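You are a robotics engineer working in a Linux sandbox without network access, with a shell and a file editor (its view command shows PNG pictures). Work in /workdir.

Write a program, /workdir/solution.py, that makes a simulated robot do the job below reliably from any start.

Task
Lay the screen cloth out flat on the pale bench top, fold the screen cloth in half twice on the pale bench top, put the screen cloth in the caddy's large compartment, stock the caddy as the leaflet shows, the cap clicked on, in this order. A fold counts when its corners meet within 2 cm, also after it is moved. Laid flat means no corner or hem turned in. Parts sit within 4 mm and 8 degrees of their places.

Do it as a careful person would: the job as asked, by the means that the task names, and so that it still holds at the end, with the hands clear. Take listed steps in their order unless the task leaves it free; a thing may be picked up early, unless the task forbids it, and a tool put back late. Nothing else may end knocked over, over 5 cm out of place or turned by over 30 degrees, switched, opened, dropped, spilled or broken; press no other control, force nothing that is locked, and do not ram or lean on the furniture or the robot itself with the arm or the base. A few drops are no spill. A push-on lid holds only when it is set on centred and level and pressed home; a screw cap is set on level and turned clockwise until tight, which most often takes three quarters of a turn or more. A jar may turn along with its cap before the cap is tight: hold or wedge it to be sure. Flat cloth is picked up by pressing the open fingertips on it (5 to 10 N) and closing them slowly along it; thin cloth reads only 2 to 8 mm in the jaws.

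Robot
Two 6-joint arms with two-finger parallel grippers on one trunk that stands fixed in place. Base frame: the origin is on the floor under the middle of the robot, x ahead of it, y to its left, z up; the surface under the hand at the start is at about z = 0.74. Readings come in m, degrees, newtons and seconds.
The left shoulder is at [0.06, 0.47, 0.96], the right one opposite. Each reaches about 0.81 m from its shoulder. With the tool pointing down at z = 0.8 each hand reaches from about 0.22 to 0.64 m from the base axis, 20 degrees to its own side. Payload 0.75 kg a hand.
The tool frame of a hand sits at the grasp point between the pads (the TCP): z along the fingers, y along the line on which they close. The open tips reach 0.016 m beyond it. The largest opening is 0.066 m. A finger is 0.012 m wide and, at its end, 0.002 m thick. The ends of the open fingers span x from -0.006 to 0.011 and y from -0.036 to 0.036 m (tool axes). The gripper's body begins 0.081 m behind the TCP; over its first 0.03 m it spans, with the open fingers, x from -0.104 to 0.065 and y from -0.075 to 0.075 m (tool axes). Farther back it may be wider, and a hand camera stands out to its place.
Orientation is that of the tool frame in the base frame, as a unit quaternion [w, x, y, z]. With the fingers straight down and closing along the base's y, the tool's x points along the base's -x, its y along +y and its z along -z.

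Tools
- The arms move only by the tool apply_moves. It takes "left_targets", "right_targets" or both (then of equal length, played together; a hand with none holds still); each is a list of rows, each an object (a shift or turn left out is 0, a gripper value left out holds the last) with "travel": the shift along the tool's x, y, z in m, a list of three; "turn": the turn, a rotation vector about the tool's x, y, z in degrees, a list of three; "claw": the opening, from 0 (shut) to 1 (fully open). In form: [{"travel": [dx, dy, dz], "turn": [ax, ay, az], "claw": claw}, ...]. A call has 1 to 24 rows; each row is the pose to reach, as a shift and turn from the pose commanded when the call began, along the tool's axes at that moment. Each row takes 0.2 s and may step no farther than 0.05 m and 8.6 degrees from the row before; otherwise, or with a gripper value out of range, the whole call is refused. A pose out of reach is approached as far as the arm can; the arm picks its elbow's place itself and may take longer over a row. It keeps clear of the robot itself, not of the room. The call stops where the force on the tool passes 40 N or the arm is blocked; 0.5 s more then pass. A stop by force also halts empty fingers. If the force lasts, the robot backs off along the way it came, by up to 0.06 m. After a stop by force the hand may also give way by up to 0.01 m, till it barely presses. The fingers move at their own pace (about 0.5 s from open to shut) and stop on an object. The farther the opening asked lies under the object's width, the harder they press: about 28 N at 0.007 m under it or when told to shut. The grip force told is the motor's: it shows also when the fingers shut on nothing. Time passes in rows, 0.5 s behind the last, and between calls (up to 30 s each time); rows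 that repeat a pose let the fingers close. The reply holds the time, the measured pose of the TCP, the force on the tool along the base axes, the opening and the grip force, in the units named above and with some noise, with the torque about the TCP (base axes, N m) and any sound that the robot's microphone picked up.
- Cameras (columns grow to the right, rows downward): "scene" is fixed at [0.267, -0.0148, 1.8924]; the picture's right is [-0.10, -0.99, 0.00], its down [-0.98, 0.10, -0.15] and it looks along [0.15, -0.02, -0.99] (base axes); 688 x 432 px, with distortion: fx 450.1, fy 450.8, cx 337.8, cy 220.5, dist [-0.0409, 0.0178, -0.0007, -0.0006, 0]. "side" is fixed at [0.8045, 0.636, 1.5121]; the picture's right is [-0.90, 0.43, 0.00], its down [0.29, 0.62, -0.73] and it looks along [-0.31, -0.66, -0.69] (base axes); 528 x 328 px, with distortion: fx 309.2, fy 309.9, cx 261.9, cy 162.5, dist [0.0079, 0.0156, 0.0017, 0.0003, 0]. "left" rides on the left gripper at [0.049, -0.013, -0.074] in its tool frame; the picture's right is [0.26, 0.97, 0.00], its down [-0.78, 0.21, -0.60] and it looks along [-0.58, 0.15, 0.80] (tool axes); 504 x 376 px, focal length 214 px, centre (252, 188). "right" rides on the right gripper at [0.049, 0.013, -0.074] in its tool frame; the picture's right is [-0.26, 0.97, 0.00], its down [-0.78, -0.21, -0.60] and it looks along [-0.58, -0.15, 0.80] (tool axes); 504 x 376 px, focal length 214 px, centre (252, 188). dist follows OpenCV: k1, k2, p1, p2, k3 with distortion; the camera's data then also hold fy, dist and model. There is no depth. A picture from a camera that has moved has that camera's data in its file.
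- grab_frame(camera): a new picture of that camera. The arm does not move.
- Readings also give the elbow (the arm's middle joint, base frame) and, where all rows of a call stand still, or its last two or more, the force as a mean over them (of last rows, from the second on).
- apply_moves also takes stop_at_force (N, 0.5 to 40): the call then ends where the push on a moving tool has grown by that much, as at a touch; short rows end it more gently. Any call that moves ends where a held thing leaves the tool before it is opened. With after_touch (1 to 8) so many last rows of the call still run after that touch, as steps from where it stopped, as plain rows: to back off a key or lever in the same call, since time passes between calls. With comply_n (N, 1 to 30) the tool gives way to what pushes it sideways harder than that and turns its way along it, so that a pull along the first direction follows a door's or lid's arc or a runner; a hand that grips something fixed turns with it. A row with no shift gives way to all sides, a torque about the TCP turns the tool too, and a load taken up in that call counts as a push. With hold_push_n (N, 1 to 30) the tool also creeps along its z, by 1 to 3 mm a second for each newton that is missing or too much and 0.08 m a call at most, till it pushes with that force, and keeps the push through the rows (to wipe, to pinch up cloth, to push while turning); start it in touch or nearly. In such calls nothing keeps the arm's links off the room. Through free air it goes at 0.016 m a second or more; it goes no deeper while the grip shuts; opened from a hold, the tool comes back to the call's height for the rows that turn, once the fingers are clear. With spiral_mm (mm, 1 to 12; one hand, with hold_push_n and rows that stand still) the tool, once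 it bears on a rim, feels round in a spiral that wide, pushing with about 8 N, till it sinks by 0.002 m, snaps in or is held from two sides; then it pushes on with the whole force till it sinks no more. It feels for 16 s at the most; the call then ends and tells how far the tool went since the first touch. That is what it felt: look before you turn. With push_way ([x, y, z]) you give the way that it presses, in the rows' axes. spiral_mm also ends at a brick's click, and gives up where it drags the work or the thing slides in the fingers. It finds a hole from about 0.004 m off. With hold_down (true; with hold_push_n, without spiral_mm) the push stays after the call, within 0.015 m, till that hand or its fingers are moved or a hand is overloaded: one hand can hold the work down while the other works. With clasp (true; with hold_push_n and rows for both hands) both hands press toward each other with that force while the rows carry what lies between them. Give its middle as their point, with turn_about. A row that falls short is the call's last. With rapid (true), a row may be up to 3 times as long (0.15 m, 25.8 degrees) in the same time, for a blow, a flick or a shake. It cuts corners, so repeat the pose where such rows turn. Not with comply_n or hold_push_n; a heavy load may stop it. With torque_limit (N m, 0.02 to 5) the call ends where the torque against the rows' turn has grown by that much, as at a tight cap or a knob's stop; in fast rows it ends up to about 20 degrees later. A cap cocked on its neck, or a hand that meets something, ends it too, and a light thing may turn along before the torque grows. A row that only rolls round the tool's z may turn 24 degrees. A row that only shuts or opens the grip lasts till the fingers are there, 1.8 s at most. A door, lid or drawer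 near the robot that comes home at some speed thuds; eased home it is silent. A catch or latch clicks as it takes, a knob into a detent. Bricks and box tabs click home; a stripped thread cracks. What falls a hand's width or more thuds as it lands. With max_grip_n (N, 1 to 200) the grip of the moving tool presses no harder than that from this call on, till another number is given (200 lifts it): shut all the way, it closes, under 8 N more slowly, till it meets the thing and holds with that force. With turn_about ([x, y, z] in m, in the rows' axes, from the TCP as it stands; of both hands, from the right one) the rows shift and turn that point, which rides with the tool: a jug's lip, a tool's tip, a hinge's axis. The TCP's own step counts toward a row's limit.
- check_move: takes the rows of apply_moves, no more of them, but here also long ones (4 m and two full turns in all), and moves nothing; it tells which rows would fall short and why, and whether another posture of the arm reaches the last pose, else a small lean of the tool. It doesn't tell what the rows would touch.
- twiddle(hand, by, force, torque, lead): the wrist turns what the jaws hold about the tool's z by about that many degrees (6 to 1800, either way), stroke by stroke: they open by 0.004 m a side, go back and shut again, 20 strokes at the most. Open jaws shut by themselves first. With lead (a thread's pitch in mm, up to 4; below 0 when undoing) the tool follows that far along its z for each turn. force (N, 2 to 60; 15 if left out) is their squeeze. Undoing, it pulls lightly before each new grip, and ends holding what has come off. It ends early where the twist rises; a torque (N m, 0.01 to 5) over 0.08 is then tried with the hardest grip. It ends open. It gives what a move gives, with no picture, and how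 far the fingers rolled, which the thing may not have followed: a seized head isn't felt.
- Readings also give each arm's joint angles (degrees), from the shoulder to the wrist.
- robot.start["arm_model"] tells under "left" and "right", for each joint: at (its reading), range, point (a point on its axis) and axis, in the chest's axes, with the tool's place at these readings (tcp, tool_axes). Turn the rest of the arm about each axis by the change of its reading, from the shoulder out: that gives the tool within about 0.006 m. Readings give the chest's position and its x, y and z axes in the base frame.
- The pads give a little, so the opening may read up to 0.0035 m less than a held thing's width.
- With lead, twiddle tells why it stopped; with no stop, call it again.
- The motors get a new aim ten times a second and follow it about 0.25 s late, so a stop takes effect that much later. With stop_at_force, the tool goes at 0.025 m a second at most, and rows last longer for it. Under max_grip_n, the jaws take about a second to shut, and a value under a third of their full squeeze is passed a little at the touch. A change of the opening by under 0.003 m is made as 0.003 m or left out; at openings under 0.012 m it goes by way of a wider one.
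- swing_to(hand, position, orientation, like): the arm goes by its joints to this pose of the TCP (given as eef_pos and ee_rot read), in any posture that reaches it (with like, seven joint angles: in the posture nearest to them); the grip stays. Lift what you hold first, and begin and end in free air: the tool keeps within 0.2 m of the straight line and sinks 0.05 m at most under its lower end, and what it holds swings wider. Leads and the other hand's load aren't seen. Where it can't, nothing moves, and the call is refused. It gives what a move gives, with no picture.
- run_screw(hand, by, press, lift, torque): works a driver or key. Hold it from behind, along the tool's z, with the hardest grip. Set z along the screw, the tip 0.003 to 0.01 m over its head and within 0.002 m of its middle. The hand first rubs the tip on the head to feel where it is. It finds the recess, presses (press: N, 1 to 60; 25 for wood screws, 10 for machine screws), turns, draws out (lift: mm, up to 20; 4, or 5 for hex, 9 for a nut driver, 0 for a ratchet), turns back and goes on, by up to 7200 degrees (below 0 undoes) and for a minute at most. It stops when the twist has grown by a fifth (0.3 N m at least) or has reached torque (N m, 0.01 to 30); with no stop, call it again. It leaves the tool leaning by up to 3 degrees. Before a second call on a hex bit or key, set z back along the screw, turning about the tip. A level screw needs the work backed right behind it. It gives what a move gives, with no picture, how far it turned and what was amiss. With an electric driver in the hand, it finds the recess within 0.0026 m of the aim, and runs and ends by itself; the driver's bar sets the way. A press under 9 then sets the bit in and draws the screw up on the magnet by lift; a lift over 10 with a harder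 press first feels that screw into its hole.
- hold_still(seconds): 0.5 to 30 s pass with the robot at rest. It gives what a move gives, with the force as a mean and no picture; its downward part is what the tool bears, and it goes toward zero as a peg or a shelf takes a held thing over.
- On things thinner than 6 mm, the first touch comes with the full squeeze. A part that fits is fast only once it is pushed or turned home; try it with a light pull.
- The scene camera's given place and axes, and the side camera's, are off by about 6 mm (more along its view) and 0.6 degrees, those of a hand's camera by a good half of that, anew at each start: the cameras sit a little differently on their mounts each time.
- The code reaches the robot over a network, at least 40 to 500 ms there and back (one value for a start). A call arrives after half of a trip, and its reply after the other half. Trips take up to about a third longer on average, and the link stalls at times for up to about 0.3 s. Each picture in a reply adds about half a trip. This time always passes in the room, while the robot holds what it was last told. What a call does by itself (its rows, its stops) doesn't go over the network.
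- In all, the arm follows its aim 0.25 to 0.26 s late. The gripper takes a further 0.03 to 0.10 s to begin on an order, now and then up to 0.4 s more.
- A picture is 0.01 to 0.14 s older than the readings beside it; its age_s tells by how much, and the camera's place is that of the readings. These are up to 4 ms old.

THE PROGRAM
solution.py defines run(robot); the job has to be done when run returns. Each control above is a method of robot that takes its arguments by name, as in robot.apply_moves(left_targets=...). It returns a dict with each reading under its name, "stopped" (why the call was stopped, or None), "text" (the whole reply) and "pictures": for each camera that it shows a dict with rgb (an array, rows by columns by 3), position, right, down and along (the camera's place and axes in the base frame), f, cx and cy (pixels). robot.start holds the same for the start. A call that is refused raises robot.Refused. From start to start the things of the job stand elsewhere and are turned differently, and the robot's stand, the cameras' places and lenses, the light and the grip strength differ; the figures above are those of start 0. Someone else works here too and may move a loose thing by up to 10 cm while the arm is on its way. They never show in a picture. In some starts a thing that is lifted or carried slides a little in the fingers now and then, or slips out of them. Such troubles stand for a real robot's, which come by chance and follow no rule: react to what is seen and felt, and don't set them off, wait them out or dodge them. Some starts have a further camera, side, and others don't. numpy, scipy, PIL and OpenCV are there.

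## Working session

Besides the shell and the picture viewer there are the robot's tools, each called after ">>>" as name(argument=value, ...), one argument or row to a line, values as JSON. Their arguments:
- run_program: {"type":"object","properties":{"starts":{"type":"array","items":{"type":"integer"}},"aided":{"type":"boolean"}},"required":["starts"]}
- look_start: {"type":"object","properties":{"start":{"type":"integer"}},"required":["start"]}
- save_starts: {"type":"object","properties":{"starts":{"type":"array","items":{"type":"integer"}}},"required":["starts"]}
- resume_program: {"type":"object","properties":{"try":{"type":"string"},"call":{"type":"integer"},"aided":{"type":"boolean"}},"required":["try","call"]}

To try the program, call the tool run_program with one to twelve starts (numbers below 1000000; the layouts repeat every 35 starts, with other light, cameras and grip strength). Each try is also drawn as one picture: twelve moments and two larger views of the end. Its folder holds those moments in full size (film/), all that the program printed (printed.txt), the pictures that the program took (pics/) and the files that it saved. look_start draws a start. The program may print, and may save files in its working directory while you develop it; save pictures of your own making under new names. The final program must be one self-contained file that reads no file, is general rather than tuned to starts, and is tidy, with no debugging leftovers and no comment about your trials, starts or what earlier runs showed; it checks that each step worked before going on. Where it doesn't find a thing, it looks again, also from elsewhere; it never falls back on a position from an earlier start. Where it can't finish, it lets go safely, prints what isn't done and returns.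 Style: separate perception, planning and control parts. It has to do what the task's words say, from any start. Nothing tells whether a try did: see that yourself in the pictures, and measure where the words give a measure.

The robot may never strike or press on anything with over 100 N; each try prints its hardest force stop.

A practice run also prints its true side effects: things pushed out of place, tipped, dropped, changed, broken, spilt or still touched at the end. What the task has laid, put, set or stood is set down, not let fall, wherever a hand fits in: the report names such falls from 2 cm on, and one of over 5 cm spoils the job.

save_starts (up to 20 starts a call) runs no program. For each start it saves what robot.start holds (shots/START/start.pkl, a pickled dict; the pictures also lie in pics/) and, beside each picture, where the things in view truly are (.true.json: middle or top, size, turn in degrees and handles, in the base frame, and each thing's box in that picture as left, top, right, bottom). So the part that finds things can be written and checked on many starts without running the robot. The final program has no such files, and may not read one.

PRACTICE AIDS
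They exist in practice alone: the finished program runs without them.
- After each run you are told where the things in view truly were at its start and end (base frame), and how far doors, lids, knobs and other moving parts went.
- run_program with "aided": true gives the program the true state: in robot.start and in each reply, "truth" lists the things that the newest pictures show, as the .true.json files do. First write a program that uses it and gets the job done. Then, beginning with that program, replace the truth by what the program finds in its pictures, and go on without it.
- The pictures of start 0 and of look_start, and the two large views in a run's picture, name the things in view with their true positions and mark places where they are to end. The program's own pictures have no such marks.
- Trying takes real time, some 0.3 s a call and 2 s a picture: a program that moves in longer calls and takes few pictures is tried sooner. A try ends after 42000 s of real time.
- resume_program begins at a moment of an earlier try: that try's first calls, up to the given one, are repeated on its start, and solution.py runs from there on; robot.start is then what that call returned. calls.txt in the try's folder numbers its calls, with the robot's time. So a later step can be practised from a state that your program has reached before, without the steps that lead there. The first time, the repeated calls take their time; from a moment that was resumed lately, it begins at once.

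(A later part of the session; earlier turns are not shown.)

```bash
cd /workdir/dev; cat build.py; python3 build.py final 2>/dev/null; sed -n 2935,2960p ../solution.py; cat ../src/62_part_jobs.py
```

```text
import glob,sys,os
def source(skip=()):
    return ''.join(open(f).read() for f in sorted(glob.glob('/workdir/src/*.py')))
if __name__=='__main__':
    s=source()
    if len(sys.argv)==1: pass
    open('/workdir/dev/lib.py','w').write(s)
    if 'final' in sys.argv: s=''.join(l for l in s.splitlines(True) if not l.rstrip().endswith('#D')); sys.argv.remove('final')
    for e in sys.argv[1:]: s+='\n\n'+open(e).read()
    open('/workdir/solution.py','w').write(s)
    compile(s,'solution.py','exec')

def rescue(handler):
    """Stand a held part on a free spot close by; failing that, lower it where it is."""
    errors, part = handler.arm.errors, handler.part
    try:
        if handler.held and handler.view:
            here = handler.held.carried(handler.grip, handler.arm.goal).foot
            handler.go_to(handler.arm.goal.shifted(UP * max(OVER_CADDY_Z - here[2], 0.035 * (part is CAP))))
            for spot in free_spots(handler.bench, part, [], lambda spots: length(spots - here[:2])):
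                for _, yaw in grasps(errors, spot, handler.plan.lean, narrow_opening(part), handler.bench.solids()):
                    handler.plan = replace(handler.plan, put_yaw=yaw)
                    if can_turn(errors, handler.arm.goal, handler.pose_for(at_height(spot.foot, CARRY_Z))):
                        return handler.set_down(spot.foot)
    except Mishap as mishap:
    try:
        if handler.held:
            handler.lower(handler.arm.pose.tip[2] - BENCH_Z)
    except Mishap:
        pass
    handler.let_go()


def shift_part(rig, bench, part, keep_out, cost):
    """Bring a part to the cheapest free spot that a hand can reach; False if there is no way."""
    plan = plan_shift(rig.errors, bench, locate(rig, bench, part), keep_out, cost)
    if plan:


# ======================================================================================
# The job: clearing room and stocking the caddy
# ======================================================================================

STOCKING_ORDER = (BOTTLE, CAP, BRUSH, TUBE, BULB)
SEARCH_POSES = [("left", 5, 0.33), ("left", 5, 0.5), ("left", 35, 0.5), ("left", 45, 0.34),
                ("right", 55, 0.4), ("right", 35, 0.5), ("right", 5, 0.42), ("right", -15, 0.3)]


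def survey(rig, bench):
    """Look at the whole bench with the arms out of the way."""
    rig.stow(*SIDES)
    bench.update(rig.look("scene", 2))


def hand_views(rig, z=0.97):
    """Pictures of the bench from the hands' cameras, one at a time."""
    for side, azimuth, reach in SEARCH_POSES:
        rig.fetch(side, polar_pose(side, azimuth, reach, z), FULL_OPENING)
        yield rig.look(side)


def find_bench(rig, scene):
    """The bench with the caddy and the tray on it; what the scene camera does not show, the hands' cameras look for."""
    bench, views = Bench(scene), hand_views(rig, 1.05)
    while not (bench.caddy and bench.tray):
        view = next(views, None)
        if view is None:
            raise Trouble("the caddy and the tray cannot both be found")
        bench.update_boxes(view, only_missing=True)
        survey(rig, bench)
    return bench


def search(rig, bench, part):
    """If it is not known where a part is, look for it from above and then with the hands' cameras."""
    if part not in bench.loose:
        survey(rig, bench)
    return part in bench.loose or any(bench.update_from_hand(view, part) for view in hand_views(rig))


def locate(rig, bench, part):
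    if not search(rig, bench, part):
        raise Trouble(f"the {part.name} cannot be found")
    return bench.loose[part]


def handle(rig, bench, part, plan, finish):
    """Take a part and finish with it as told. After a mishap, stand it somewhere if it is still held."""
    handler = Handler(rig, bench, part, plan)
    try:
        handler.take()
        finish(handler)
        return True
    except Mishap as mishap:
        log('MISHAP', mishap)  #D
        bench.failed[part].append(plan)
        rescue(handler)
        return False


def rescue(handler):
    """Stand a held part on a free spot close by; failing that, lower it where it is."""
    errors, part = handler.arm.errors, handler.part
    try:
        if handler.held and handler.view:
            here = handler.held.carried(handler.grip, handler.arm.goal).foot
            handler.go_to(handler.arm.goal.shifted(UP * max(OVER_CADDY_Z - here[2], 0.035 * (part is CAP))))
            for spot in free_spots(handler.bench, part, [], lambda spots: length(spots - here[:2])):
                for _, yaw in grasps(errors, spot, handler.plan.lean, narrow_opening(part), handler.bench.solids()):
                    handler.plan = replace(handler.plan, put_yaw=yaw)
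                    if can_turn(errors, handler.arm.goal, handler.pose_for(at_height(spot.foot, CARRY_Z))):
                        return handler.set_down(spot.foot)
    except Mishap as mishap:
        log('MISHAP in rescue', mishap)  #D
    try:
        if handler.held:
            handler.lower(handler.arm.pose.tip[2] - BENCH_Z)
    except Mishap:
        pass
    handler.let_go()


def shift_part(rig, bench, part, keep_out, cost):
    """Bring a part to the cheapest free spot that a hand can reach; False if there is no way."""
    plan = plan_shift(rig.errors, bench, locate(rig, bench, part), keep_out, cost)
    if plan:
        handle(rig, bench, part, plan, Handler.stand_up if plan.goal.standing else Handler.lay_down)
    return plan is not None


def make_way(rig, bench, part, keep_out):
    """Move the nearest neighbour of a part that no hand can get at."""
    here = bench.loose[part].middle[:2]
    apart = {other: length(sighting.middle[:2] - here) for other, sighting in bench.loose.items() if other is not part}
    return any(shift_part(rig, bench, other, keep_out + [Solid(here, 0, radius=0.17)], lambda spots: length(spots - here))
               for other in sorted(apart, key=lambda other: (other is BRUSH, apart[other])) if apart[other] < 0.16)


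def clear_room(rig, bench):
    """Stand the parts aside that are in the way of the work on the cloth. One that the cloth covers has to wait."""
    left_out, patience = [], {part: len(plans) + 2 for part, plans in bench.failed.items()}
    for _ in range(12):
        survey(rig, bench)
        in_way = [part for part in bench.in_the_way() if part not in left_out and len(bench.failed[part]) < patience[part]]
        if not in_way:
            break
        part = max(in_way, key=lambda part: bench.loose[part].middle[1])
        here, keep_out = bench.loose[part].middle[:2], [bench.work_area(0.09)]
        no_nearer = [Solid(here - [0, 1], 0, half=(1, 1.05))]
        if not (shift_part(rig, bench, part, keep_out, lambda spots: length(spots - here) - spots[:, 1])
                or shift_part(rig, bench, part, no_nearer, lambda spots: length(spots - SHOULDER["left"][:2]))):
            left_out.append(part)


def stock_part(rig, bench, part):
    """Put one part in its place, by way of the middle of the bench if the right hand cannot reach it."""
    relay = lambda spots: length(spots - [bench.corner[0] + 0.14, -0.06])
    for _ in range(12):
        survey(rig, bench)
        sighting, rig.heard = locate(rig, bench, part), ""
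        plan = sighting.standing and plan_transfer(rig.errors["right"], bench, sighting, [bench.seat(part)], bench.failed[part])
        if plan and plan.cost < 8:
            if handle(rig, bench, part, plan, Handler.put_on_bottle if part is CAP else Handler.seat):
                seen = bench.in_seat(rig.look("right"), part)
                if seen:
                    if part is CAP:
                        click_cap(rig, seen)
                    return bench.seated.append(part)
        elif not shift_part(rig, bench, part, [], relay) and not make_way(rig, bench, part, []):
            raise Trouble(f"no hand can get at the {part.name}")
    raise Trouble(f"the {part.name} could not be put in its place")


def click_cap(rig, cap):
    if "snap" not in rig.heard and not any(press_cap(rig, cap.at(CAP.height)) for _ in range(3)):
        raise Trouble("the cap does not click on")


def still_seated(rig, bench, part):
    """Look at a part in the caddy from above, from up to three sides."""
    place = bench.seat(part).foot[:2]
    for turn in (0, -35, 35):
        yaw = heading(place - SHOULDER["right"][:2]) + turn
        pose = reaching(rig.arms["right"].errors, at_height(place - 0.01 * direction(yaw), SAFE_Z), yaw)
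        if pose:
            rig.fetch("right", pose, FULL_OPENING)
            if bench.in_seat(rig.look("right"), part):
                return True
    return False


def stock_caddy(rig, bench):
    """Put all the parts in their places, then see that they are all still there."""
    for _ in range(3):
        for part in STOCKING_ORDER:
            if part not in bench.seated:
                stock_part(rig, bench, part)
                log('STOCKED', part.name)  #D
        for part in STOCKING_ORDER[::-1]:
            under_cap = part is BOTTLE and CAP in bench.seated
            if not under_cap and not still_seated(rig, bench, part):
                bench.seated.remove(part)
        if len(bench.seated) == len(STOCKING_ORDER):
            return
    raise Trouble("the parts do not stay in their places")
```

```bash
cd /workdir/dev; cat ../src/00_head.py; python3 - <<'E'
from ed import sub
sub('src/62_part_jobs.py',("""    try:
        if handler.held and handler.view:""","""    with suppress(Mishap):
        if handler.held and handler.view:"""),("""    except Mishap as mishap:
        log('MISHAP in rescue', mishap)  #D
    try:
        if handler.held:
            handler.lower(handler.arm.pose.tip[2] - BENCH_Z)
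    except Mishap:
        pass
""","""    with suppress(Mishap):
        if handler.held:
            log('rescue lowers')  #D
            handler.lower(handler.arm.pose.tip[2] - BENCH_Z)
"""))
sub('src/00_head.py',("import itertools\n","import itertools\nfrom contextlib import suppress\n"))
s=open('build.py').read()
s=s.replace("sys.argv.remove('final')","s=s.replace('except Mishap as mishap:','except Mishap:'); sys.argv.remove('final')")
open('build.py','w').write(s)
E
python3 build.py final; python3 und.py; grep -n "brentq\|def nearest" ../src/*.py
```

```text
"""Spread and fold the screen cloth, put it in the caddy, and stock the caddy.

The file has five parts: geometry, perception, planning, control and the job.
Lengths are in metres, angles in degrees unless a name or a comment says otherwise.
"""
import copy
import itertools
from dataclasses import dataclass, field, replace
from functools import partial

import cv2
import numpy as np
from scipy.ndimage import map_coordinates
from scipy.optimize import brentq, least_squares, minimize
from scipy.spatial.distance import cdist
from scipy.spatial.transform import Rotation

BENCH_Z = 0.74
SIDES = ("left", "right")
UP = np.array([0.0, 0.0, 1.0])


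class Trouble(Exception):
    """A step could not be done."""


class Mishap(Trouble):
    """Something went wrong that a fresh look and another try may mend."""
undefined []
unused ['run', 'nearest', 'brentq']
unused local peek ['view']
attrs never read set()
../src/00_head.py:15:from scipy.optimize import brentq, least_squares, minimize
../src/22_cloth_view.py:64:    def nearest(self, point):
```

```bash
cd /workdir/dev; python3 - <<'E'
from ed import sub
sub('src/00_head.py',("brentq, ",""))
sub('src/22_cloth_view.py',("""    def nearest(self, point):
        return int(length(self.points - point[:2]).argmin())

""",""))
sub('src/63_cloth_jobs.py',("""    seen = corner_rise((bench.scene, view := rig.look(side)), corner, yaw)
    rise_hook(rig, bench, view, corner, yaw, seen)  #D
    rig.move(side, above)
    return seen
""","""    view = rig.look(side)
    rise_hook(rig, bench, view, corner, yaw, corner_rise((bench.scene, view), corner, yaw))  #D
    rig.move(side, above)
    return corner_rise((bench.scene, view), corner, yaw)
"""))
sub('src/22_cloth_view.py',("""    log('sharp', mm(juts[1] - beside), mm(juts), np.round(slants, 2))  #D
""",""))
E
python3 build.py final; python3 und.py; python3 build.py dbg.py t12.py; python3 und.py; cat ../src/50_control.py
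```

```text
undefined []
unused ['run']
attrs never read set()
undefined []
unused ['run', 'thing', 'rejoin', 'layer_order', 'run', 'os', 'NP', 'USE_TRUTH']
unused local thing ['rig']
unused local shot ['k', 'c']
unused local mid_hook ['bench']
unused local f1 ['tw']
attrs never read {'extra'}


# ======================================================================================
# Control: soft arms that follow true poses
# ======================================================================================

ROW_TIME, ROWS_PER_CALL = 0.2, 24
ROW_SHIFT, ROW_TURN = 0.048, 8.2


def quaternion(axes):
    x, y, z, w = Rotation.from_matrix(axes).as_quat()
    return [float(w), float(x), float(y), float(z)]


def eased(count):
    """Shares of a way after each of count rows, with a soft start and stop."""
    t = np.arange(1, count + 1) / count
    return t - 0.6 * np.sin(2 * np.pi * t) / (2 * np.pi)


def rows_needed(start, goal, speed):
    turn = np.degrees(length(turn_vector(start.axes.T @ goal.axes)))
    return int(np.ceil(1.6 * max(length(goal.place - start.place) / (speed * ROW_TIME), turn / 7.0, 0.6)))


def straight(start, goal, speed=0.15, count=None):
    """Poses that take the fingertips along a straight line."""
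    turn = turn_vector(start.axes.T @ goal.axes)
    return [Pose.with_tip(start.tip + t * (goal.tip - start.tip), start.axes @ turn_matrix(t * turn))
            for t in eased(count or rows_needed(start, goal, speed))]


def around(side, start, goal, speed=0.2):
    """Poses that take the hand round its shoulder, never twisting the wrist past its stop."""
    def coordinates(pose):
        reach = pose.place - SHOULDER[side]
        axes = rot_z(-heading(reach)) @ pose.axes
        axis = np.cross(-UP, axes[:, 2])
        lean = unit(axis) * np.arctan2(length(axis), -axes[2, 2])
        twist = heading((turn_matrix(-lean) @ axes @ FINGERS_DOWN)[:, 0])
        return np.r_[heading(reach), length(reach[:2]), reach[2], twist, lean]

    def pose_at(c):
        return Pose(SHOULDER[side] + at_height(c[1] * direction(c[0]), c[2]),
                    rot_z(c[0]) @ turn_matrix(c[4:]) @ rot_z(c[3]) @ FINGERS_DOWN)

    first, change = coordinates(start), coordinates(goal) - coordinates(start)
    fine = [pose_at(first + t * change) for t in np.linspace(0, 1, 9)]
    count = int(np.ceil(sum(rows_needed(a, b, speed) - 0.5 for a, b in zip(fine, fine[1:]))))
    return [pose_at(first + t * change) for t in eased(count)]


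class Arm:
    """One arm: its errors, where it was told to be, and where the motors say it is."""

    def __init__(self, side):
        self.side, self.errors = side, ArmErrors(side)
        self.joints = self.command = self.aim = None
        self.way, self.trim = np.ones(6), np.zeros(6)
        self.width = self.opening = FULL_OPENING
        self.force, self.in_step, self.misses = np.zeros(3), False, 0

    def update(self, reply):
        w, x, y, z = reply[self.side + "_ee_rot"]
        read = Pose(np.array(reply[self.side + "_eef_pos"]), Rotation.from_quat([x, y, z, w]).as_matrix())
        self.joints, self.width = inverse(self.side, read), reply[self.side + "_gripper_width"]
        self.force = np.array(reply.get(self.side + "_mean force", reply[self.side + "_contact_force"]))

    @property
    def pose(self):
        return self.errors.true_pose(self.joints)

    @property
    def goal(self):
        return self.errors.true_pose(self.aim)

    @property
    def held_up(self):
        """By how much something keeps the fingertips above their goal."""
        return self.pose.tip[2] - self.goal.tip[2]

    def lag(self):
        """By how much each joint stays off its command, from weight and from friction."""
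        shoulder, elbow, wrist = gravity_levers(self.aim)
        sag = np.array([0, 3.0 * shoulder, 1.6 * elbow, 0, 1.2 * wrist, 0])
        friction = np.array([0.13, 0.17 + 1.7 * shoulder, 0.45, 0.08, 0.2, 0.18])
        return sag - friction * self.way + self.trim

    def command_for(self, pose):
        """Take aim at a true pose and give the pose to command for it."""
        aim = self.errors.motor_angles(pose)
        self.way = np.clip(self.way + (aim - self.aim) / 0.08, -1, 1)
        self.aim = aim
        return forward(self.side, aim - self.lag())

    def lost_command(self):
        """After a stop, the commanded pose is the measured one."""
        self.aim, self.way, self.in_step = self.joints.copy(), np.zeros(6), False
        self.command = forward(self.side, self.aim)


class Rig:
    """The robot: moves in true poses, and pictures with true camera poses."""

    def __init__(self, robot):
        self.robot, self.arms = robot, {side: Arm(side) for side in SIDES}
        self.scene_pose, self.reply, self.heard = None, None, ""
        self.take(robot.start)
        for arm in self.arms.values():
            arm.lost_command()

    def take(self, reply):
        self.reply, self.heard = reply, self.heard + str(reply.get("heard") or "")
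        for arm in self.arms.values():
            arm.update(reply)
        return reply

    @property
    def errors(self):
        return {side: arm.errors for side, arm in self.arms.items()}

    def swing(self, side, pose):
        """Go to a pose through free air; this also makes the commanded pose known exactly."""
        arm = self.arms[side]
        for short in (0.0, 0.01, 0.03):
            arm.trim, arm.in_step = np.zeros(6), True
            arm.command = arm.command_for(pose.shifted(short * unit(SHOULDER[side] - pose.place)))
            try:
                if self.take(self.robot.swing_to(hand=side, position=arm.command.place.tolist(),
                                                 orientation=quaternion(arm.command.axes)))["stopped"]:
                    arm.lost_command()
                return
            except self.robot.Refused:
                log('REFUSED swing', side, traceback.format_exc()[-300:])  #D
                arm.lost_command()
        raise Mishap(f"the {side} arm cannot get to its pose")

    def play(self, paths, openings=None, **options):
        """Follow a list of true poses with each hand named; openings gives widths, one or one a row."""
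        openings = openings or {}
        count = max([len(path) for path in paths.values()] + [np.size(widths) for widths in openings.values()])
        padded = lambda items: list(items) + [items[-1]] * (count - len(items))
        sides = [side for side in SIDES if side in paths or side in openings]
        commands = {side: [self.arms[side].command_for(pose) for pose in padded(paths[side])] if side in paths
                    else [self.arms[side].command] * count for side in sides}
        widths = {side: padded(np.atleast_1d(openings[side])) for side in openings}
        steps, last = [], {side: self.arms[side].command for side in sides}
        for i in range(count):
            pieces = max(self.pieces(last[side], commands[side][i]) for side in sides)
            for k in range(1, pieces + 1):
                steps.append({side: (self.between(last[side], commands[side][i], k / pieces),
                                     widths[side][i] if side in widths else None) for side in sides})
            last = {side: commands[side][i] for side in sides}
        size = int(np.ceil(len(steps) / np.ceil(len(steps) / ROWS_PER_CALL)))
        for first in range(0, len(steps), size):
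            chunk = steps[first:first + size]
            rows = {side + "_targets": [self.row(self.arms[side], *step[side]) for step in chunk] for side in sides}
            reply = self.take(self.robot.apply_moves(**rows, **options))
            for side in sides:
                self.arms[side].command, width = chunk[-1][side]
                if width is not None:
                    self.arms[side].opening = width
                if reply["stopped"]:
                    self.arms[side].lost_command()
            if reply["stopped"]:
                break
        return reply

    @staticmethod
    def pieces(start, goal):
        turn = np.degrees(length(turn_vector(start.axes.T @ goal.axes)))
        return int(max(length(goal.place - start.place) / ROW_SHIFT, turn / ROW_TURN)) + 1

    @staticmethod
    def between(start, goal, share):
        return Pose(start.place + share * (goal.place - start.place),
                    start.axes @ turn_matrix(share * turn_vector(start.axes.T @ goal.axes)))

    @staticmethod
    def row(arm, pose, width):
        row = {"travel": arm.command.local(pose.place).tolist(),
               "turn": np.degrees(turn_vector(arm.command.axes.T @ pose.axes)).tolist()}
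        if width is not None:
            row["claw"] = float(np.clip(width / FULL_OPENING, 0, 1))
        return row

    def move(self, side, *poses, speed=0.15, opening=None, **options):
        """Go straight through the poses, one after the other."""
        stations = [self.arms[side].goal, *poses]
        path = [pose for a, b in zip(stations, stations[1:]) for pose in straight(a, b, speed)]
        return self.play({side: path}, None if opening is None else {side: opening}, **options)

    def glide(self, goals, speed=0.15, openings=None, **options):
        """Take each hand named straight to its goal, all in the same time."""
        count = max(rows_needed(self.arms[side].goal, goal, speed) for side, goal in goals.items())
        return self.play({side: straight(self.arms[side].goal, goal, count=count) for side, goal in goals.items()},
                         openings, **options)

    def travel(self, goals, speed=0.25, openings=None):
        """Take each hand named round its shoulder to its goal, clear of the other arm."""
        paths = transit({side: arm.goal for side, arm in self.arms.items()}, goals, speed)
        if paths is None:
            for side in SIDES:
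                self.play({side: around(side, self.arms[side].goal, stowed(side), speed)})
            paths = transit({side: arm.goal for side, arm in self.arms.items()}, goals, speed)
        if paths is None:
            raise Mishap("the arms are in each other's way")
        return self.play(paths, openings)

    def resume(self, side):
        """After a stop or a move that fell short, make the commanded pose known again."""
        self.swing(side, self.arms[side].pose.shifted(UP * 0.01))

    def withdraw(self, side):
        """Draw the hand back along its fingers to a safe height."""
        arm = self.arms[side]
        if arm.pose.tip[2] < SAFE_Z - 0.018:
            self.move(side, drawn_back(arm.goal))
        if not arm.in_step or length(arm.pose.tip - arm.goal.tip) > 0.006:
            self.resume(side)
            if arm.pose.tip[2] < SAFE_Z - 0.018:
                self.move(side, drawn_back(arm.goal))

    def stow(self, *sides):
        for side in sides:
            self.withdraw(side)
        away = [side for side in sides if length(self.arms[side].goal.place - stowed(side).place) > 0.02]
        if away:
            self.travel({side: stowed(side) for side in away}, speed=0.3)

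    def fetch(self, side, pose, opening):
        """Bring one empty hand to a pose in free air, with the other out of the way."""
        self.stow(*(other for other in SIDES if other != side))
        self.withdraw(side)
        self.travel({side: pose}, openings={side: opening})
        self.withdraw(side)

    def settle(self, side, tolerance=0.001, tries=3):
        """Trim the command until the hand is at its goal, unless it is so far off that something must be in its way."""
        arm = self.arms[side]
        for _ in range(tries):
            if not tolerance < length(arm.pose.tip - arm.goal.tip) < 0.009:
                break
            error = arm.aim - arm.joints
            turned = (error * arm.way < 0) & (abs(error) > 0.1)
            arm.trim -= np.where(turned, 0.0, error * (abs(error) > 0.03))
            arm.way = np.where(turned, np.sign(error), arm.way)
            self.play({side: [arm.goal] * 2})

    def ease_down(self, side, pose):
        """Come down to a pose in free air by small steps, trimming the command after each."""
        arm = self.arms[side]
        for height in (0.007, 0.0035, 0.0):
            self.play({side: straight(arm.goal, pose.shifted(UP * height), speed=0.04) + [pose.shifted(UP * height)]})
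            arm.trim -= np.clip(0.8 * (arm.aim - arm.joints), -0.4, 0.4)

    def grip(self, openings, rows=3, **options):
        """Take the fingers of each hand named to a width, evenly over some rows."""
        widths = {side: np.linspace(self.arms[side].width, width, rows + 1)[1:] for side, width in openings.items()}
        return self.play({}, widths, **options)

    def look(self, camera, frames=1):
        pictures = [self.robot.grab_frame(camera=camera)["pictures"][camera] for _ in range(frames)]
        view = View({**pictures[-1], "rgb": np.mean([picture["rgb"] for picture in pictures], axis=0, dtype=np.float32)})
        if camera in SIDES:
            axes = view.pose.axes @ CAMERA_AXES[camera].T
            view.joints = inverse(camera, Pose(view.pose.place - axes @ CAMERA_PLACE[camera], axes))
            arm = self.arms[camera]
            view.pose, view.hidden = arm.errors.camera_pose(view.joints), finger_mask(view, arm.errors.camera_on_hand(), arm.width)
        elif self.scene_pose is not None:
            view.pose = self.scene_pose
        return view
```

>>> run_program(
  starts=[131,109,75,140,141,142,143,146,147,148,149,150],
  aided=true,
)

```text
start 131: the program ran to its end; ended at 2547 s after 1093 calls; force stops 0; side effects: none; picture: runs/108_start131/film.png
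truly, at the start (base frame, m): screen cloth middle [0.519, 0.275, 0.761], its own corners [[0.626, 0.253, 0.75], [0.586, 0.287, 0.741], [0.459, 0.374, 0.742], [0.515, 0.193, 0.741]], 23% lying open; pale bench top top [0.645, -0.04, 0.74], turned 90.0 degrees; caddy's large compartment top [0.464, -0.335, 0.744], turned -90.0 degrees; screen cleaner middle [0.27, 0.394, 0.799], turned -34.0 degrees; dusting brush middle [0.33, 0.285, 0.8], turned -90.0 degrees; swab tube middle [0.273, 0.091, 0.785], turned 179.0 degrees; air bulb middle [0.436, 0.095, 0.801], turned -47.0 degrees; pump cap middle [0.271, 0.293, 0.755], turned -131.0 degrees; supplies tray middle [0.33, 0.28, 0.749], turned -90.0 degrees; cleaning caddy middle [0.5, -0.335, 0.758], turned -90.0 degrees
truly, at the end (base frame, m): screen cloth middle [0.483, -0.016, 0.743], its own corners [[0.335, 0.127, 0.745], [0.622, 0.131, 0.741], [0.629, -0.156, 0.741], [0.36, -0.148, 0.741]], 95% lying open; pale bench top top [0.645, -0.04, 0.74], turned 90.0 degrees; caddy's large compartment top [0.464, -0.335, 0.744], turned -90.0 degrees; screen cleaner middle [0.27, 0.394, 0.799], turned -34.0 degrees; dusting brush middle [0.33, 0.285, 0.8], turned -90.0 degrees; swab tube middle [0.348, 0.477, 0.785], turned -121.0 degrees; air bulb middle [0.445, 0.516, 0.801], turned -2.0 degrees; pump cap middle [0.271, 0.293, 0.755], turned -131.0 degrees; supplies tray middle [0.33, 0.28, 0.749], turned -90.0 degrees

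start 109: the program ran to its end; ended at 2321 s after 950 calls; force stops 0; side effects: none; picture: runs/108_start109/film.png
truly, at the start (base frame, m): screen cloth middle [0.479, 0.085, 0.761], its own corners [[0.567, 0.136, 0.755], [0.532, 0.135, 0.743], [0.39, 0.124, 0.741], [0.523, -0.035, 0.743]], 24% lying open; pale bench top top [0.595, -0.14, 0.74], turned 90.0 degrees; caddy's large compartment top [0.414, -0.435, 0.744], turned -90.0 degrees; screen cleaner middle [0.366, 0.272, 0.799], turned 130.0 degrees; dusting brush middle [0.273, 0.193, 0.8], turned -88.0 degrees; swab tube middle [0.413, 0.188, 0.785], turned 77.0 degrees; air bulb middle [0.346, -0.037, 0.801], turned 64.0 degrees; pump cap middle [0.367, 0.13, 0.755], turned 56.0 degrees; supplies tray middle [0.273, 0.188, 0.749], turned -88.0 degrees
truly, at the end (base frame, m): screen cloth middle [0.321, -0.084, 0.746], its own corners [[0.213, -0.225, 0.743], [0.313, -0.196, 0.746], [0.494, 0.01, 0.741], [0.219, 0.03, 0.75]], 68% lying open; pale bench top top [0.595, -0.14, 0.74], turned 90.0 degrees; caddy's large compartment top [0.414, -0.435, 0.744], turned -90.0 degrees; screen cleaner middle [0.366, 0.272, 0.799], turned 130.0 degrees; dusting brush middle [0.271, 0.206, 0.8], turned -88.0 degrees; swab tube middle [0.416, 0.415, 0.785], turned 108.0 degrees; air bulb middle [0.313, 0.373, 0.801], turned 118.0 degrees; pump cap middle [0.515, 0.355, 0.755], turned 89.0 degrees; supplies tray middle [0.271, 0.201, 0.749], turned -87.0 degrees

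start 75: the program ran to its end; ended at 2419 s after 1079 calls; force stops 0; side effects: none; picture: runs/108_start75/film.png
truly, at the start (base frame, m): screen cloth middle [0.548, 0.201, 0.765], its own corners [[0.627, 0.236, 0.766], [0.569, 0.25, 0.741], [0.439, 0.206, 0.77], [0.61, 0.148, 0.741]], 19% lying open; pale bench top top [0.645, -0.09, 0.74], turned 90.0 degrees; caddy's large compartment top [0.464, -0.385, 0.744], turned -90.0 degrees; screen cleaner middle [0.428, 0.349, 0.799], turned -130.0 degrees; dusting brush middle [0.33, 0.235, 0.8], turned -90.0 degrees; swab tube middle [0.339, 0.404, 0.785], turned 146.0 degrees; air bulb middle [0.422, 0.092, 0.801], turned -162.0 degrees; pump cap middle [0.442, 0.227, 0.755], turned 68.0 degrees; supplies tray middle [0.33, 0.23, 0.749], turned -90.0 degrees
truly, at the end (base frame, m): screen cloth middle [0.415, -0.094, 0.742], its own corners [[0.285, -0.253, 0.743], [0.282, 0.024, 0.741], [0.547, 0.063, 0.741], [0.562, -0.227, 0.749]], 96% lying open; pale bench top top [0.645, -0.09, 0.74], turned 90.0 degrees; caddy's large compartment top [0.464, -0.385, 0.744], turned -90.0 degrees; screen cleaner middle [0.428, 0.349, 0.799], turned -130.0 degrees; dusting brush middle [0.33, 0.235, 0.8], turned -90.0 degrees; swab tube middle [0.339, 0.404, 0.785], turned 146.0 degrees; air bulb middle [0.522, 0.426, 0.801], turned -116.0 degrees; pump cap middle [0.449, 0.469, 0.755], turned 100.0 degrees; cleaning caddy middle [0.5, -0.385, 0.758], turned -90.0 degrees; caddy leaflet middle [0.83, -0.088, 0.873], turned -83.0 degrees; supplies tray middle [0.33, 0.23, 0.749], turned -90.0 degrees; grey barrel plug middle [0.53, -0.558, 0.745], turned 90.0 degrees; red banana plug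 middle [0.527, -0.578, 0.745], turned 90.0 degrees

start 140: the program ran to its end; ended at 2492 s after 1008 calls; force stops 1, the hardest at 40 N; side effects: none; picture: runs/108_start140/film.png
truly, at the start (base frame, m): screen cloth middle [0.488, 0.124, 0.759], its own corners [[0.597, 0.11, 0.745], [0.553, 0.145, 0.741], [0.482, 0.215, 0.745], [0.432, -0.009, 0.767]], 31% lying open; pale bench top top [0.645, -0.14, 0.74], turned 90.0 degrees; caddy's large compartment top [0.464, -0.435, 0.744], turned -90.0 degrees; screen cleaner middle [0.41, 0.306, 0.799], turned 159.0 degrees; dusting brush middle [0.33, 0.185, 0.8], turned -90.0 degrees; swab tube middle [0.348, 0.106, 0.789], turned -46.0 degrees; air bulb middle [0.304, -0.095, 0.801], turned -39.0 degrees; pump cap middle [0.425, 0.205, 0.755], turned 130.0 degrees; supplies tray middle [0.33, 0.18, 0.749], turned -90.0 degrees
truly, at the end (base frame, m): screen cloth middle [0.448, -0.074, 0.744], its own corners [[0.567, 0.03, 0.742], [0.566, 0.032, 0.741], [0.435, -0.232, 0.743], [0.444, -0.23, 0.746]], 49% lying open; pale bench top top [0.645, -0.14, 0.74], turned 90.0 degrees; caddy's large compartment top [0.464, -0.435, 0.744], turned -90.0 degrees; screen cleaner middle [0.41, 0.306, 0.799], turned 159.0 degrees; dusting brush middle [0.33, 0.185, 0.8], turned -90.0 degrees; swab tube middle [0.343, 0.414, 0.785], turned -23.0 degrees; air bulb middle [0.519, 0.333, 0.801], turned 6.0 degrees; pump cap middle [0.465, 0.413, 0.755], turned 151.0 degrees; supplies tray middle [0.33, 0.18, 0.749], turned -90.0 degrees

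start 141: the program ran to its end; ended at 2386 s after 1007 calls; force stops 0; side effects: none; picture: runs/108_start141/film.png
truly, at the start (base frame, m): screen cloth middle [0.544, 0.173, 0.762], its own corners [[0.637, 0.151, 0.763], [0.614, 0.193, 0.741], [0.478, 0.248, 0.741], [0.562, 0.098, 0.741]], 24% lying open; pale bench top top [0.695, -0.09, 0.74], turned 90.0 degrees; caddy's large compartment top [0.514, -0.385, 0.744], turned -90.0 degrees; screen cleaner middle [0.485, 0.303, 0.799], turned 158.0 degrees; dusting brush middle [0.38, 0.235, 0.8], turned -90.0 degrees; swab tube middle [0.535, -0.053, 0.785], turned -95.0 degrees; air bulb middle [0.323, 0.094, 0.801], turned -54.0 degrees; pump cap middle [0.321, 0.168, 0.755], turned -66.0 degrees; supplies tray middle [0.38, 0.23, 0.749], turned -90.0 degrees
truly, at the end (base frame, m): screen cloth middle [0.474, -0.077, 0.742], its own corners [[0.328, 0.065, 0.741], [0.618, 0.074, 0.743], [0.62, -0.22, 0.741], [0.347, -0.212, 0.741]], 98% lying open; pale bench top top [0.695, -0.09, 0.74], turned 90.0 degrees; caddy's large compartment top [0.514, -0.385, 0.744], turned -90.0 degrees; screen cleaner middle [0.485, 0.303, 0.799], turned 158.0 degrees; dusting brush middle [0.38, 0.235, 0.8], turned -90.0 degrees; swab tube middle [0.552, 0.467, 0.785], turned -94.0 degrees; air bulb middle [0.433, 0.446, 0.801], turned 6.0 degrees; pump cap middle [0.352, 0.468, 0.755], turned -21.0 degrees; cleaning caddy middle [0.55, -0.385, 0.758], turned -90.0 degrees; caddy leaflet middle [0.85, -0.084, 0.873], turned -103.0 degrees; grey barrel plug middle [0.58, -0.558, 0.745], turned 90.0 degrees; supplies tray middle [0.38, 0.23, 0.749], turned -90.0 degrees

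start 142: the program ran to its end; ended at 2711 s after 1130 calls; force stops 0; side effects: none; picture: runs/108_start142/film.png
truly, at the start (base frame, m): screen cloth middle [0.485, 0.108, 0.76], its own corners [[0.601, 0.103, 0.746], [0.547, 0.123, 0.741], [0.451, 0.196, 0.741], [0.451, 0.051, 0.777]], 27% lying open; pale bench top top [0.645, -0.14, 0.74], turned 90.0 degrees; caddy's large compartment top [0.464, -0.435, 0.744], turned -90.0 degrees; screen cleaner middle [0.498, 0.252, 0.799], turned -54.0 degrees; dusting brush middle [0.326, 0.201, 0.8], turned -95.0 degrees; swab tube middle [0.336, 0.294, 0.789], turned -50.0 degrees; air bulb middle [0.331, 0.047, 0.801], turned -26.0 degrees; pump cap middle [0.311, 0.137, 0.759], turned -80.0 degrees; supplies tray middle [0.325, 0.196, 0.749], turned -95.0 degrees
truly, at the end (base frame, m): screen cloth middle [0.46, -0.426, 0.748], its own corners [[0.52, -0.348, 0.751], [0.523, -0.349, 0.75], [0.526, -0.355, 0.745], [0.507, -0.355, 0.754]], 26% lying open; pale bench top top [0.645, -0.14, 0.74], turned 90.0 degrees; caddy's large compartment top [0.464, -0.435, 0.744], turned -90.0 degrees; screen cleaner middle [0.603, -0.358, 0.803], turned -131.0 degrees; dusting brush middle [0.603, -0.407, 0.8], turned -117.0 degrees; swab tube middle [0.382, -0.043, 0.785], turned -79.0 degrees; air bulb middle [0.421, 0.418, 0.801], turned 30.0 degrees; pump cap middle [0.603, -0.358, 0.852], turned -84.0 degrees; supplies tray middle [0.325, 0.196, 0.749], turned -95.0 degrees

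start 143: the program ran to its end; ended at 2304 s after 1016 calls; force stops 0; side effects: none; picture: runs/108_start143/film.png
truly, at the start (base frame, m): screen cloth middle [0.51, 0.218, 0.76], its own corners [[0.61, 0.237, 0.745], [0.56, 0.239, 0.741], [0.438, 0.306, 0.741], [0.532, 0.154, 0.764]], 25% lying open; pale bench top top [0.645, -0.09, 0.74], turned 90.0 degrees; caddy's large compartment top [0.464, -0.385, 0.744], turned -90.0 degrees; screen cleaner middle [0.33, 0.328, 0.803], turned -90.0 degrees; dusting brush middle [0.33, 0.235, 0.8], turned -90.0 degrees; swab tube middle [0.456, 0.14, 0.785], turned -113.0 degrees; air bulb middle [0.297, 0.411, 0.801], turned -24.0 degrees; pump cap middle [0.492, 0.33, 0.755], turned 81.0 degrees; supplies tray middle [0.33, 0.23, 0.749], turned -90.0 degrees
truly, at the end (base frame, m): screen cloth middle [0.427, -0.038, 0.743], its own corners [[0.561, 0.046, 0.753], [0.398, -0.193, 0.746], [0.397, -0.194, 0.741], [0.544, 0.05, 0.75]], 49% lying open; pale bench top top [0.645, -0.09, 0.74], turned 90.0 degrees; caddy's large compartment top [0.464, -0.385, 0.744], turned -90.0 degrees; screen cleaner middle [0.33, 0.328, 0.803], turned -90.0 degrees; dusting brush middle [0.33, 0.235, 0.8], turned -90.0 degrees; swab tube middle [0.449, 0.384, 0.785], turned -158.0 degrees; air bulb middle [0.297, 0.411, 0.801], turned -24.0 degrees; pump cap middle [0.487, 0.465, 0.755], turned 97.0 degrees; supplies tray middle [0.33, 0.23, 0.749], turned -90.0 degrees

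start 146: the program ran to its end; ended at 2607 s after 905 calls; force stops 0; side effects: none; picture: runs/108_start146/film.png
truly, at the start (base frame, m): screen cloth middle [0.532, 0.207, 0.76], its own corners [[0.629, 0.241, 0.752], [0.568, 0.267, 0.741], [0.42, 0.227, 0.743], [0.575, 0.079, 0.751]], 31% lying open; pale bench top top [0.645, -0.04, 0.74], turned 90.0 degrees; caddy's large compartment top [0.464, -0.335, 0.744], turned -90.0 degrees; screen cleaner middle [0.271, 0.382, 0.799], turned 157.0 degrees; dusting brush middle [0.33, 0.285, 0.8], turned -90.0 degrees; swab tube middle [0.45, 0.365, 0.785], turned 156.0 degrees; air bulb middle [0.325, 0.134, 0.801], turned -21.0 degrees; supplies tray middle [0.33, 0.28, 0.749], turned -90.0 degrees
truly, at the end (base frame, m): screen cloth middle [0.455, -0.037, 0.744], its own corners [[0.57, 0.097, 0.742], [0.556, -0.167, 0.741], [0.307, -0.174, 0.741], [0.336, 0.119, 0.743]], 82% lying open; pale bench top top [0.645, -0.04, 0.74], turned 90.0 degrees; caddy's large compartment top [0.464, -0.335, 0.744], turned -90.0 degrees; screen cleaner middle [0.271, 0.382, 0.799], turned 157.0 degrees; dusting brush middle [0.33, 0.285, 0.8], turned -90.0 degrees; swab tube middle [0.46, 0.513, 0.785], turned 169.0 degrees; air bulb middle [0.339, 0.512, 0.801], turned 64.0 degrees; pump cap middle [0.616, 0.174, 0.754], turned 8.0 degrees; supplies tray middle [0.33, 0.28, 0.749], turned -90.0 degrees

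start 147: the program ran to its end; ended at 2322 s after 1041 calls; force stops 0; side effects: none; picture: runs/108_start147/film.png
truly, at the start (base frame, m): screen cloth middle [0.461, 0.15, 0.759], its own corners [[0.574, 0.163, 0.753], [0.499, 0.197, 0.741], [0.378, 0.23, 0.741], [0.488, 0.053, 0.748]], 26% lying open; pale bench top top [0.595, -0.09, 0.74], turned 90.0 degrees; caddy's large compartment top [0.414, -0.385, 0.744], turned -90.0 degrees; screen cleaner middle [0.367, 0.367, 0.799], turned -87.0 degrees; dusting brush middle [0.28, 0.235, 0.8], turned -90.0 degrees; swab tube middle [0.355, 0.059, 0.785], turned -14.0 degrees; air bulb middle [0.34, 0.272, 0.801], turned -26.0 degrees; pump cap middle [0.32, -0.019, 0.755], turned 44.0 degrees; supplies tray middle [0.28, 0.23, 0.749], turned -90.0 degrees
truly, at the end (base frame, m): screen cloth middle [0.48, -0.062, 0.745], its own corners [[0.527, -0.271, 0.752], [0.374, -0.052, 0.741], [0.554, 0.144, 0.742], [0.393, -0.068, 0.741]], 44% lying open; pale bench top top [0.595, -0.09, 0.74], turned 90.0 degrees; caddy's large compartment top [0.414, -0.385, 0.744], turned -90.0 degrees; screen cleaner middle [0.367, 0.367, 0.799], turned -87.0 degrees; dusting brush middle [0.28, 0.235, 0.8], turned -90.0 degrees; swab tube middle [0.415, 0.469, 0.785], turned 51.0 degrees; air bulb middle [0.34, 0.272, 0.801], turned -26.0 degrees; pump cap middle [0.495, 0.388, 0.755], turned 90.0 degrees; supplies tray middle [0.28, 0.23, 0.749], turned -90.0 degrees

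start 148: the program ran to its end; ended at 2448 s after 963 calls; force stops 0; side effects: none; picture: runs/108_start148/film.png
truly, at the start (base frame, m): screen cloth middle [0.482, 0.129, 0.761], its own corners [[0.588, 0.13, 0.752], [0.52, 0.164, 0.741], [0.427, 0.138, 0.741], [0.501, 0.018, 0.776]], 23% lying open; pale bench top top [0.595, -0.19, 0.74], turned 90.0 degrees; caddy's large compartment top [0.414, -0.485, 0.744], turned -90.0 degrees; screen cleaner middle [0.449, 0.195, 0.799], turned -136.0 degrees; dusting brush middle [0.28, 0.135, 0.8], turned -90.0 degrees; swab tube middle [0.308, 0.28, 0.785], turned 4.0 degrees; air bulb middle [0.377, 0.016, 0.801], turned 172.0 degrees; pump cap middle [0.275, 0.024, 0.759], turned -177.0 degrees; supplies tray middle [0.28, 0.13, 0.749], turned -90.0 degrees
truly, at the end (base frame, m): screen cloth middle [0.399, -0.157, 0.742], its own corners [[0.251, -0.013, 0.746], [0.533, -0.022, 0.751], [0.539, -0.306, 0.743], [0.269, -0.301, 0.741]], 97% lying open; pale bench top top [0.595, -0.19, 0.74], turned 90.0 degrees; caddy's large compartment top [0.414, -0.485, 0.744], turned -90.0 degrees; screen cleaner middle [0.458, 0.362, 0.799], turned -92.0 degrees; dusting brush middle [0.28, 0.135, 0.8], turned -90.0 degrees; swab tube middle [0.308, 0.28, 0.785], turned 4.0 degrees; air bulb middle [0.399, 0.262, 0.801], turned -158.0 degrees; pump cap middle [0.358, 0.36, 0.755], turned -134.0 degrees; cleaning caddy middle [0.45, -0.485, 0.758], turned -90.0 degrees; caddy leaflet middle [0.775, -0.195, 0.873], turned -93.0 degrees; supplies tray middle [0.28, 0.13, 0.749], turned -90.0 degrees

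start 149: the program ran to its end; ended at 2467 s after 1031 calls; force stops 0; side effects: none; picture: runs/108_start149/film.png
truly, at the start (base frame, m): screen cloth middle [0.482, 0.122, 0.765], its own corners [[0.576, 0.095, 0.748], [0.532, 0.139, 0.741], [0.448, 0.236, 0.741], [0.488, 0.082, 0.766]], 21% lying open; pale bench top top [0.645, -0.14, 0.74], turned 90.0 degrees; caddy's large compartment top [0.464, -0.435, 0.744], turned -90.0 degrees; screen cleaner middle [0.533, 0.258, 0.799], turned -3.0 degrees; dusting brush middle [0.317, 0.164, 0.8], turned -85.0 degrees; swab tube middle [0.294, 0.215, 0.789], turned 2.0 degrees; air bulb middle [0.461, 0.013, 0.801], turned -131.0 degrees; pump cap middle [0.401, 0.096, 0.755], turned -105.0 degrees; supplies tray middle [0.317, 0.159, 0.749], turned -85.0 degrees
truly, at the end (base frame, m): screen cloth middle [0.433, -0.123, 0.742], its own corners [[0.33, -0.297, 0.745], [0.261, -0.023, 0.748], [0.532, 0.044, 0.756], [0.586, -0.221, 0.751]], 98% lying open; pale bench top top [0.645, -0.14, 0.74], turned 90.0 degrees; caddy's large compartment top [0.464, -0.435, 0.744], turned -90.0 degrees; screen cleaner middle [0.533, 0.258, 0.799], turned -3.0 degrees; dusting brush middle [0.317, 0.164, 0.8], turned -85.0 degrees; swab tube middle [0.294, 0.215, 0.789], turned 2.0 degrees; air bulb middle [0.444, 0.336, 0.801], turned -101.0 degrees; pump cap middle [0.409, 0.415, 0.755], turned -119.0 degrees; caddy leaflet middle [0.8, -0.146, 0.873], turned -94.0 degrees; cleaning caddy middle [0.5, -0.435, 0.758], turned -90.0 degrees; supplies tray middle [0.317, 0.159, 0.749], turned -85.0 degrees

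start 150: the program ran to its end; ended at 2386 s after 969 calls; force stops 0; side effects: none; picture: runs/108_start150/film.png
truly, at the start (base frame, m): screen cloth middle [0.474, 0.214, 0.756], its own corners [[0.576, 0.226, 0.75], [0.52, 0.238, 0.741], [0.42, 0.309, 0.741], [0.487, 0.138, 0.745]], 24% lying open; pale bench top top [0.645, -0.14, 0.74], turned 90.0 degrees; caddy's large compartment top [0.464, -0.435, 0.744], turned -90.0 degrees; screen cleaner middle [0.282, 0.184, 0.799], turned -47.0 degrees; dusting brush middle [0.343, 0.186, 0.8], turned -90.0 degrees; swab tube middle [0.377, 0.003, 0.785], turned 53.0 degrees; air bulb middle [0.323, 0.283, 0.805], turned 165.0 degrees; pump cap middle [0.426, 0.105, 0.755], turned -147.0 degrees; supplies tray middle [0.343, 0.181, 0.749], turned -90.0 degrees
truly, at the end (base frame, m): screen cloth middle [0.429, -0.108, 0.742], its own corners [[0.278, 0.026, 0.745], [0.305, -0.26, 0.745], [0.582, -0.246, 0.744], [0.549, 0.032, 0.749]], 95% lying open; pale bench top top [0.645, -0.14, 0.74], turned 90.0 degrees; caddy's large compartment top [0.464, -0.435, 0.744], turned -90.0 degrees; screen cleaner middle [0.282, 0.184, 0.799], turned -47.0 degrees; dusting brush middle [0.343, 0.186, 0.8], turned -90.0 degrees; swab tube middle [0.34, 0.418, 0.785], turned 97.0 degrees; air bulb middle [0.323, 0.283, 0.805], turned 165.0 degrees; pump cap middle [0.429, 0.415, 0.755], turned -28.0 degrees; caddy leaflet middle [0.788, -0.11, 0.873], turned -82.0 degrees; cleaning caddy middle [0.5, -0.435, 0.758], turned -90.0 degrees; supplies tray middle [0.343, 0.181, 0.749], turned -90.0 degrees
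```

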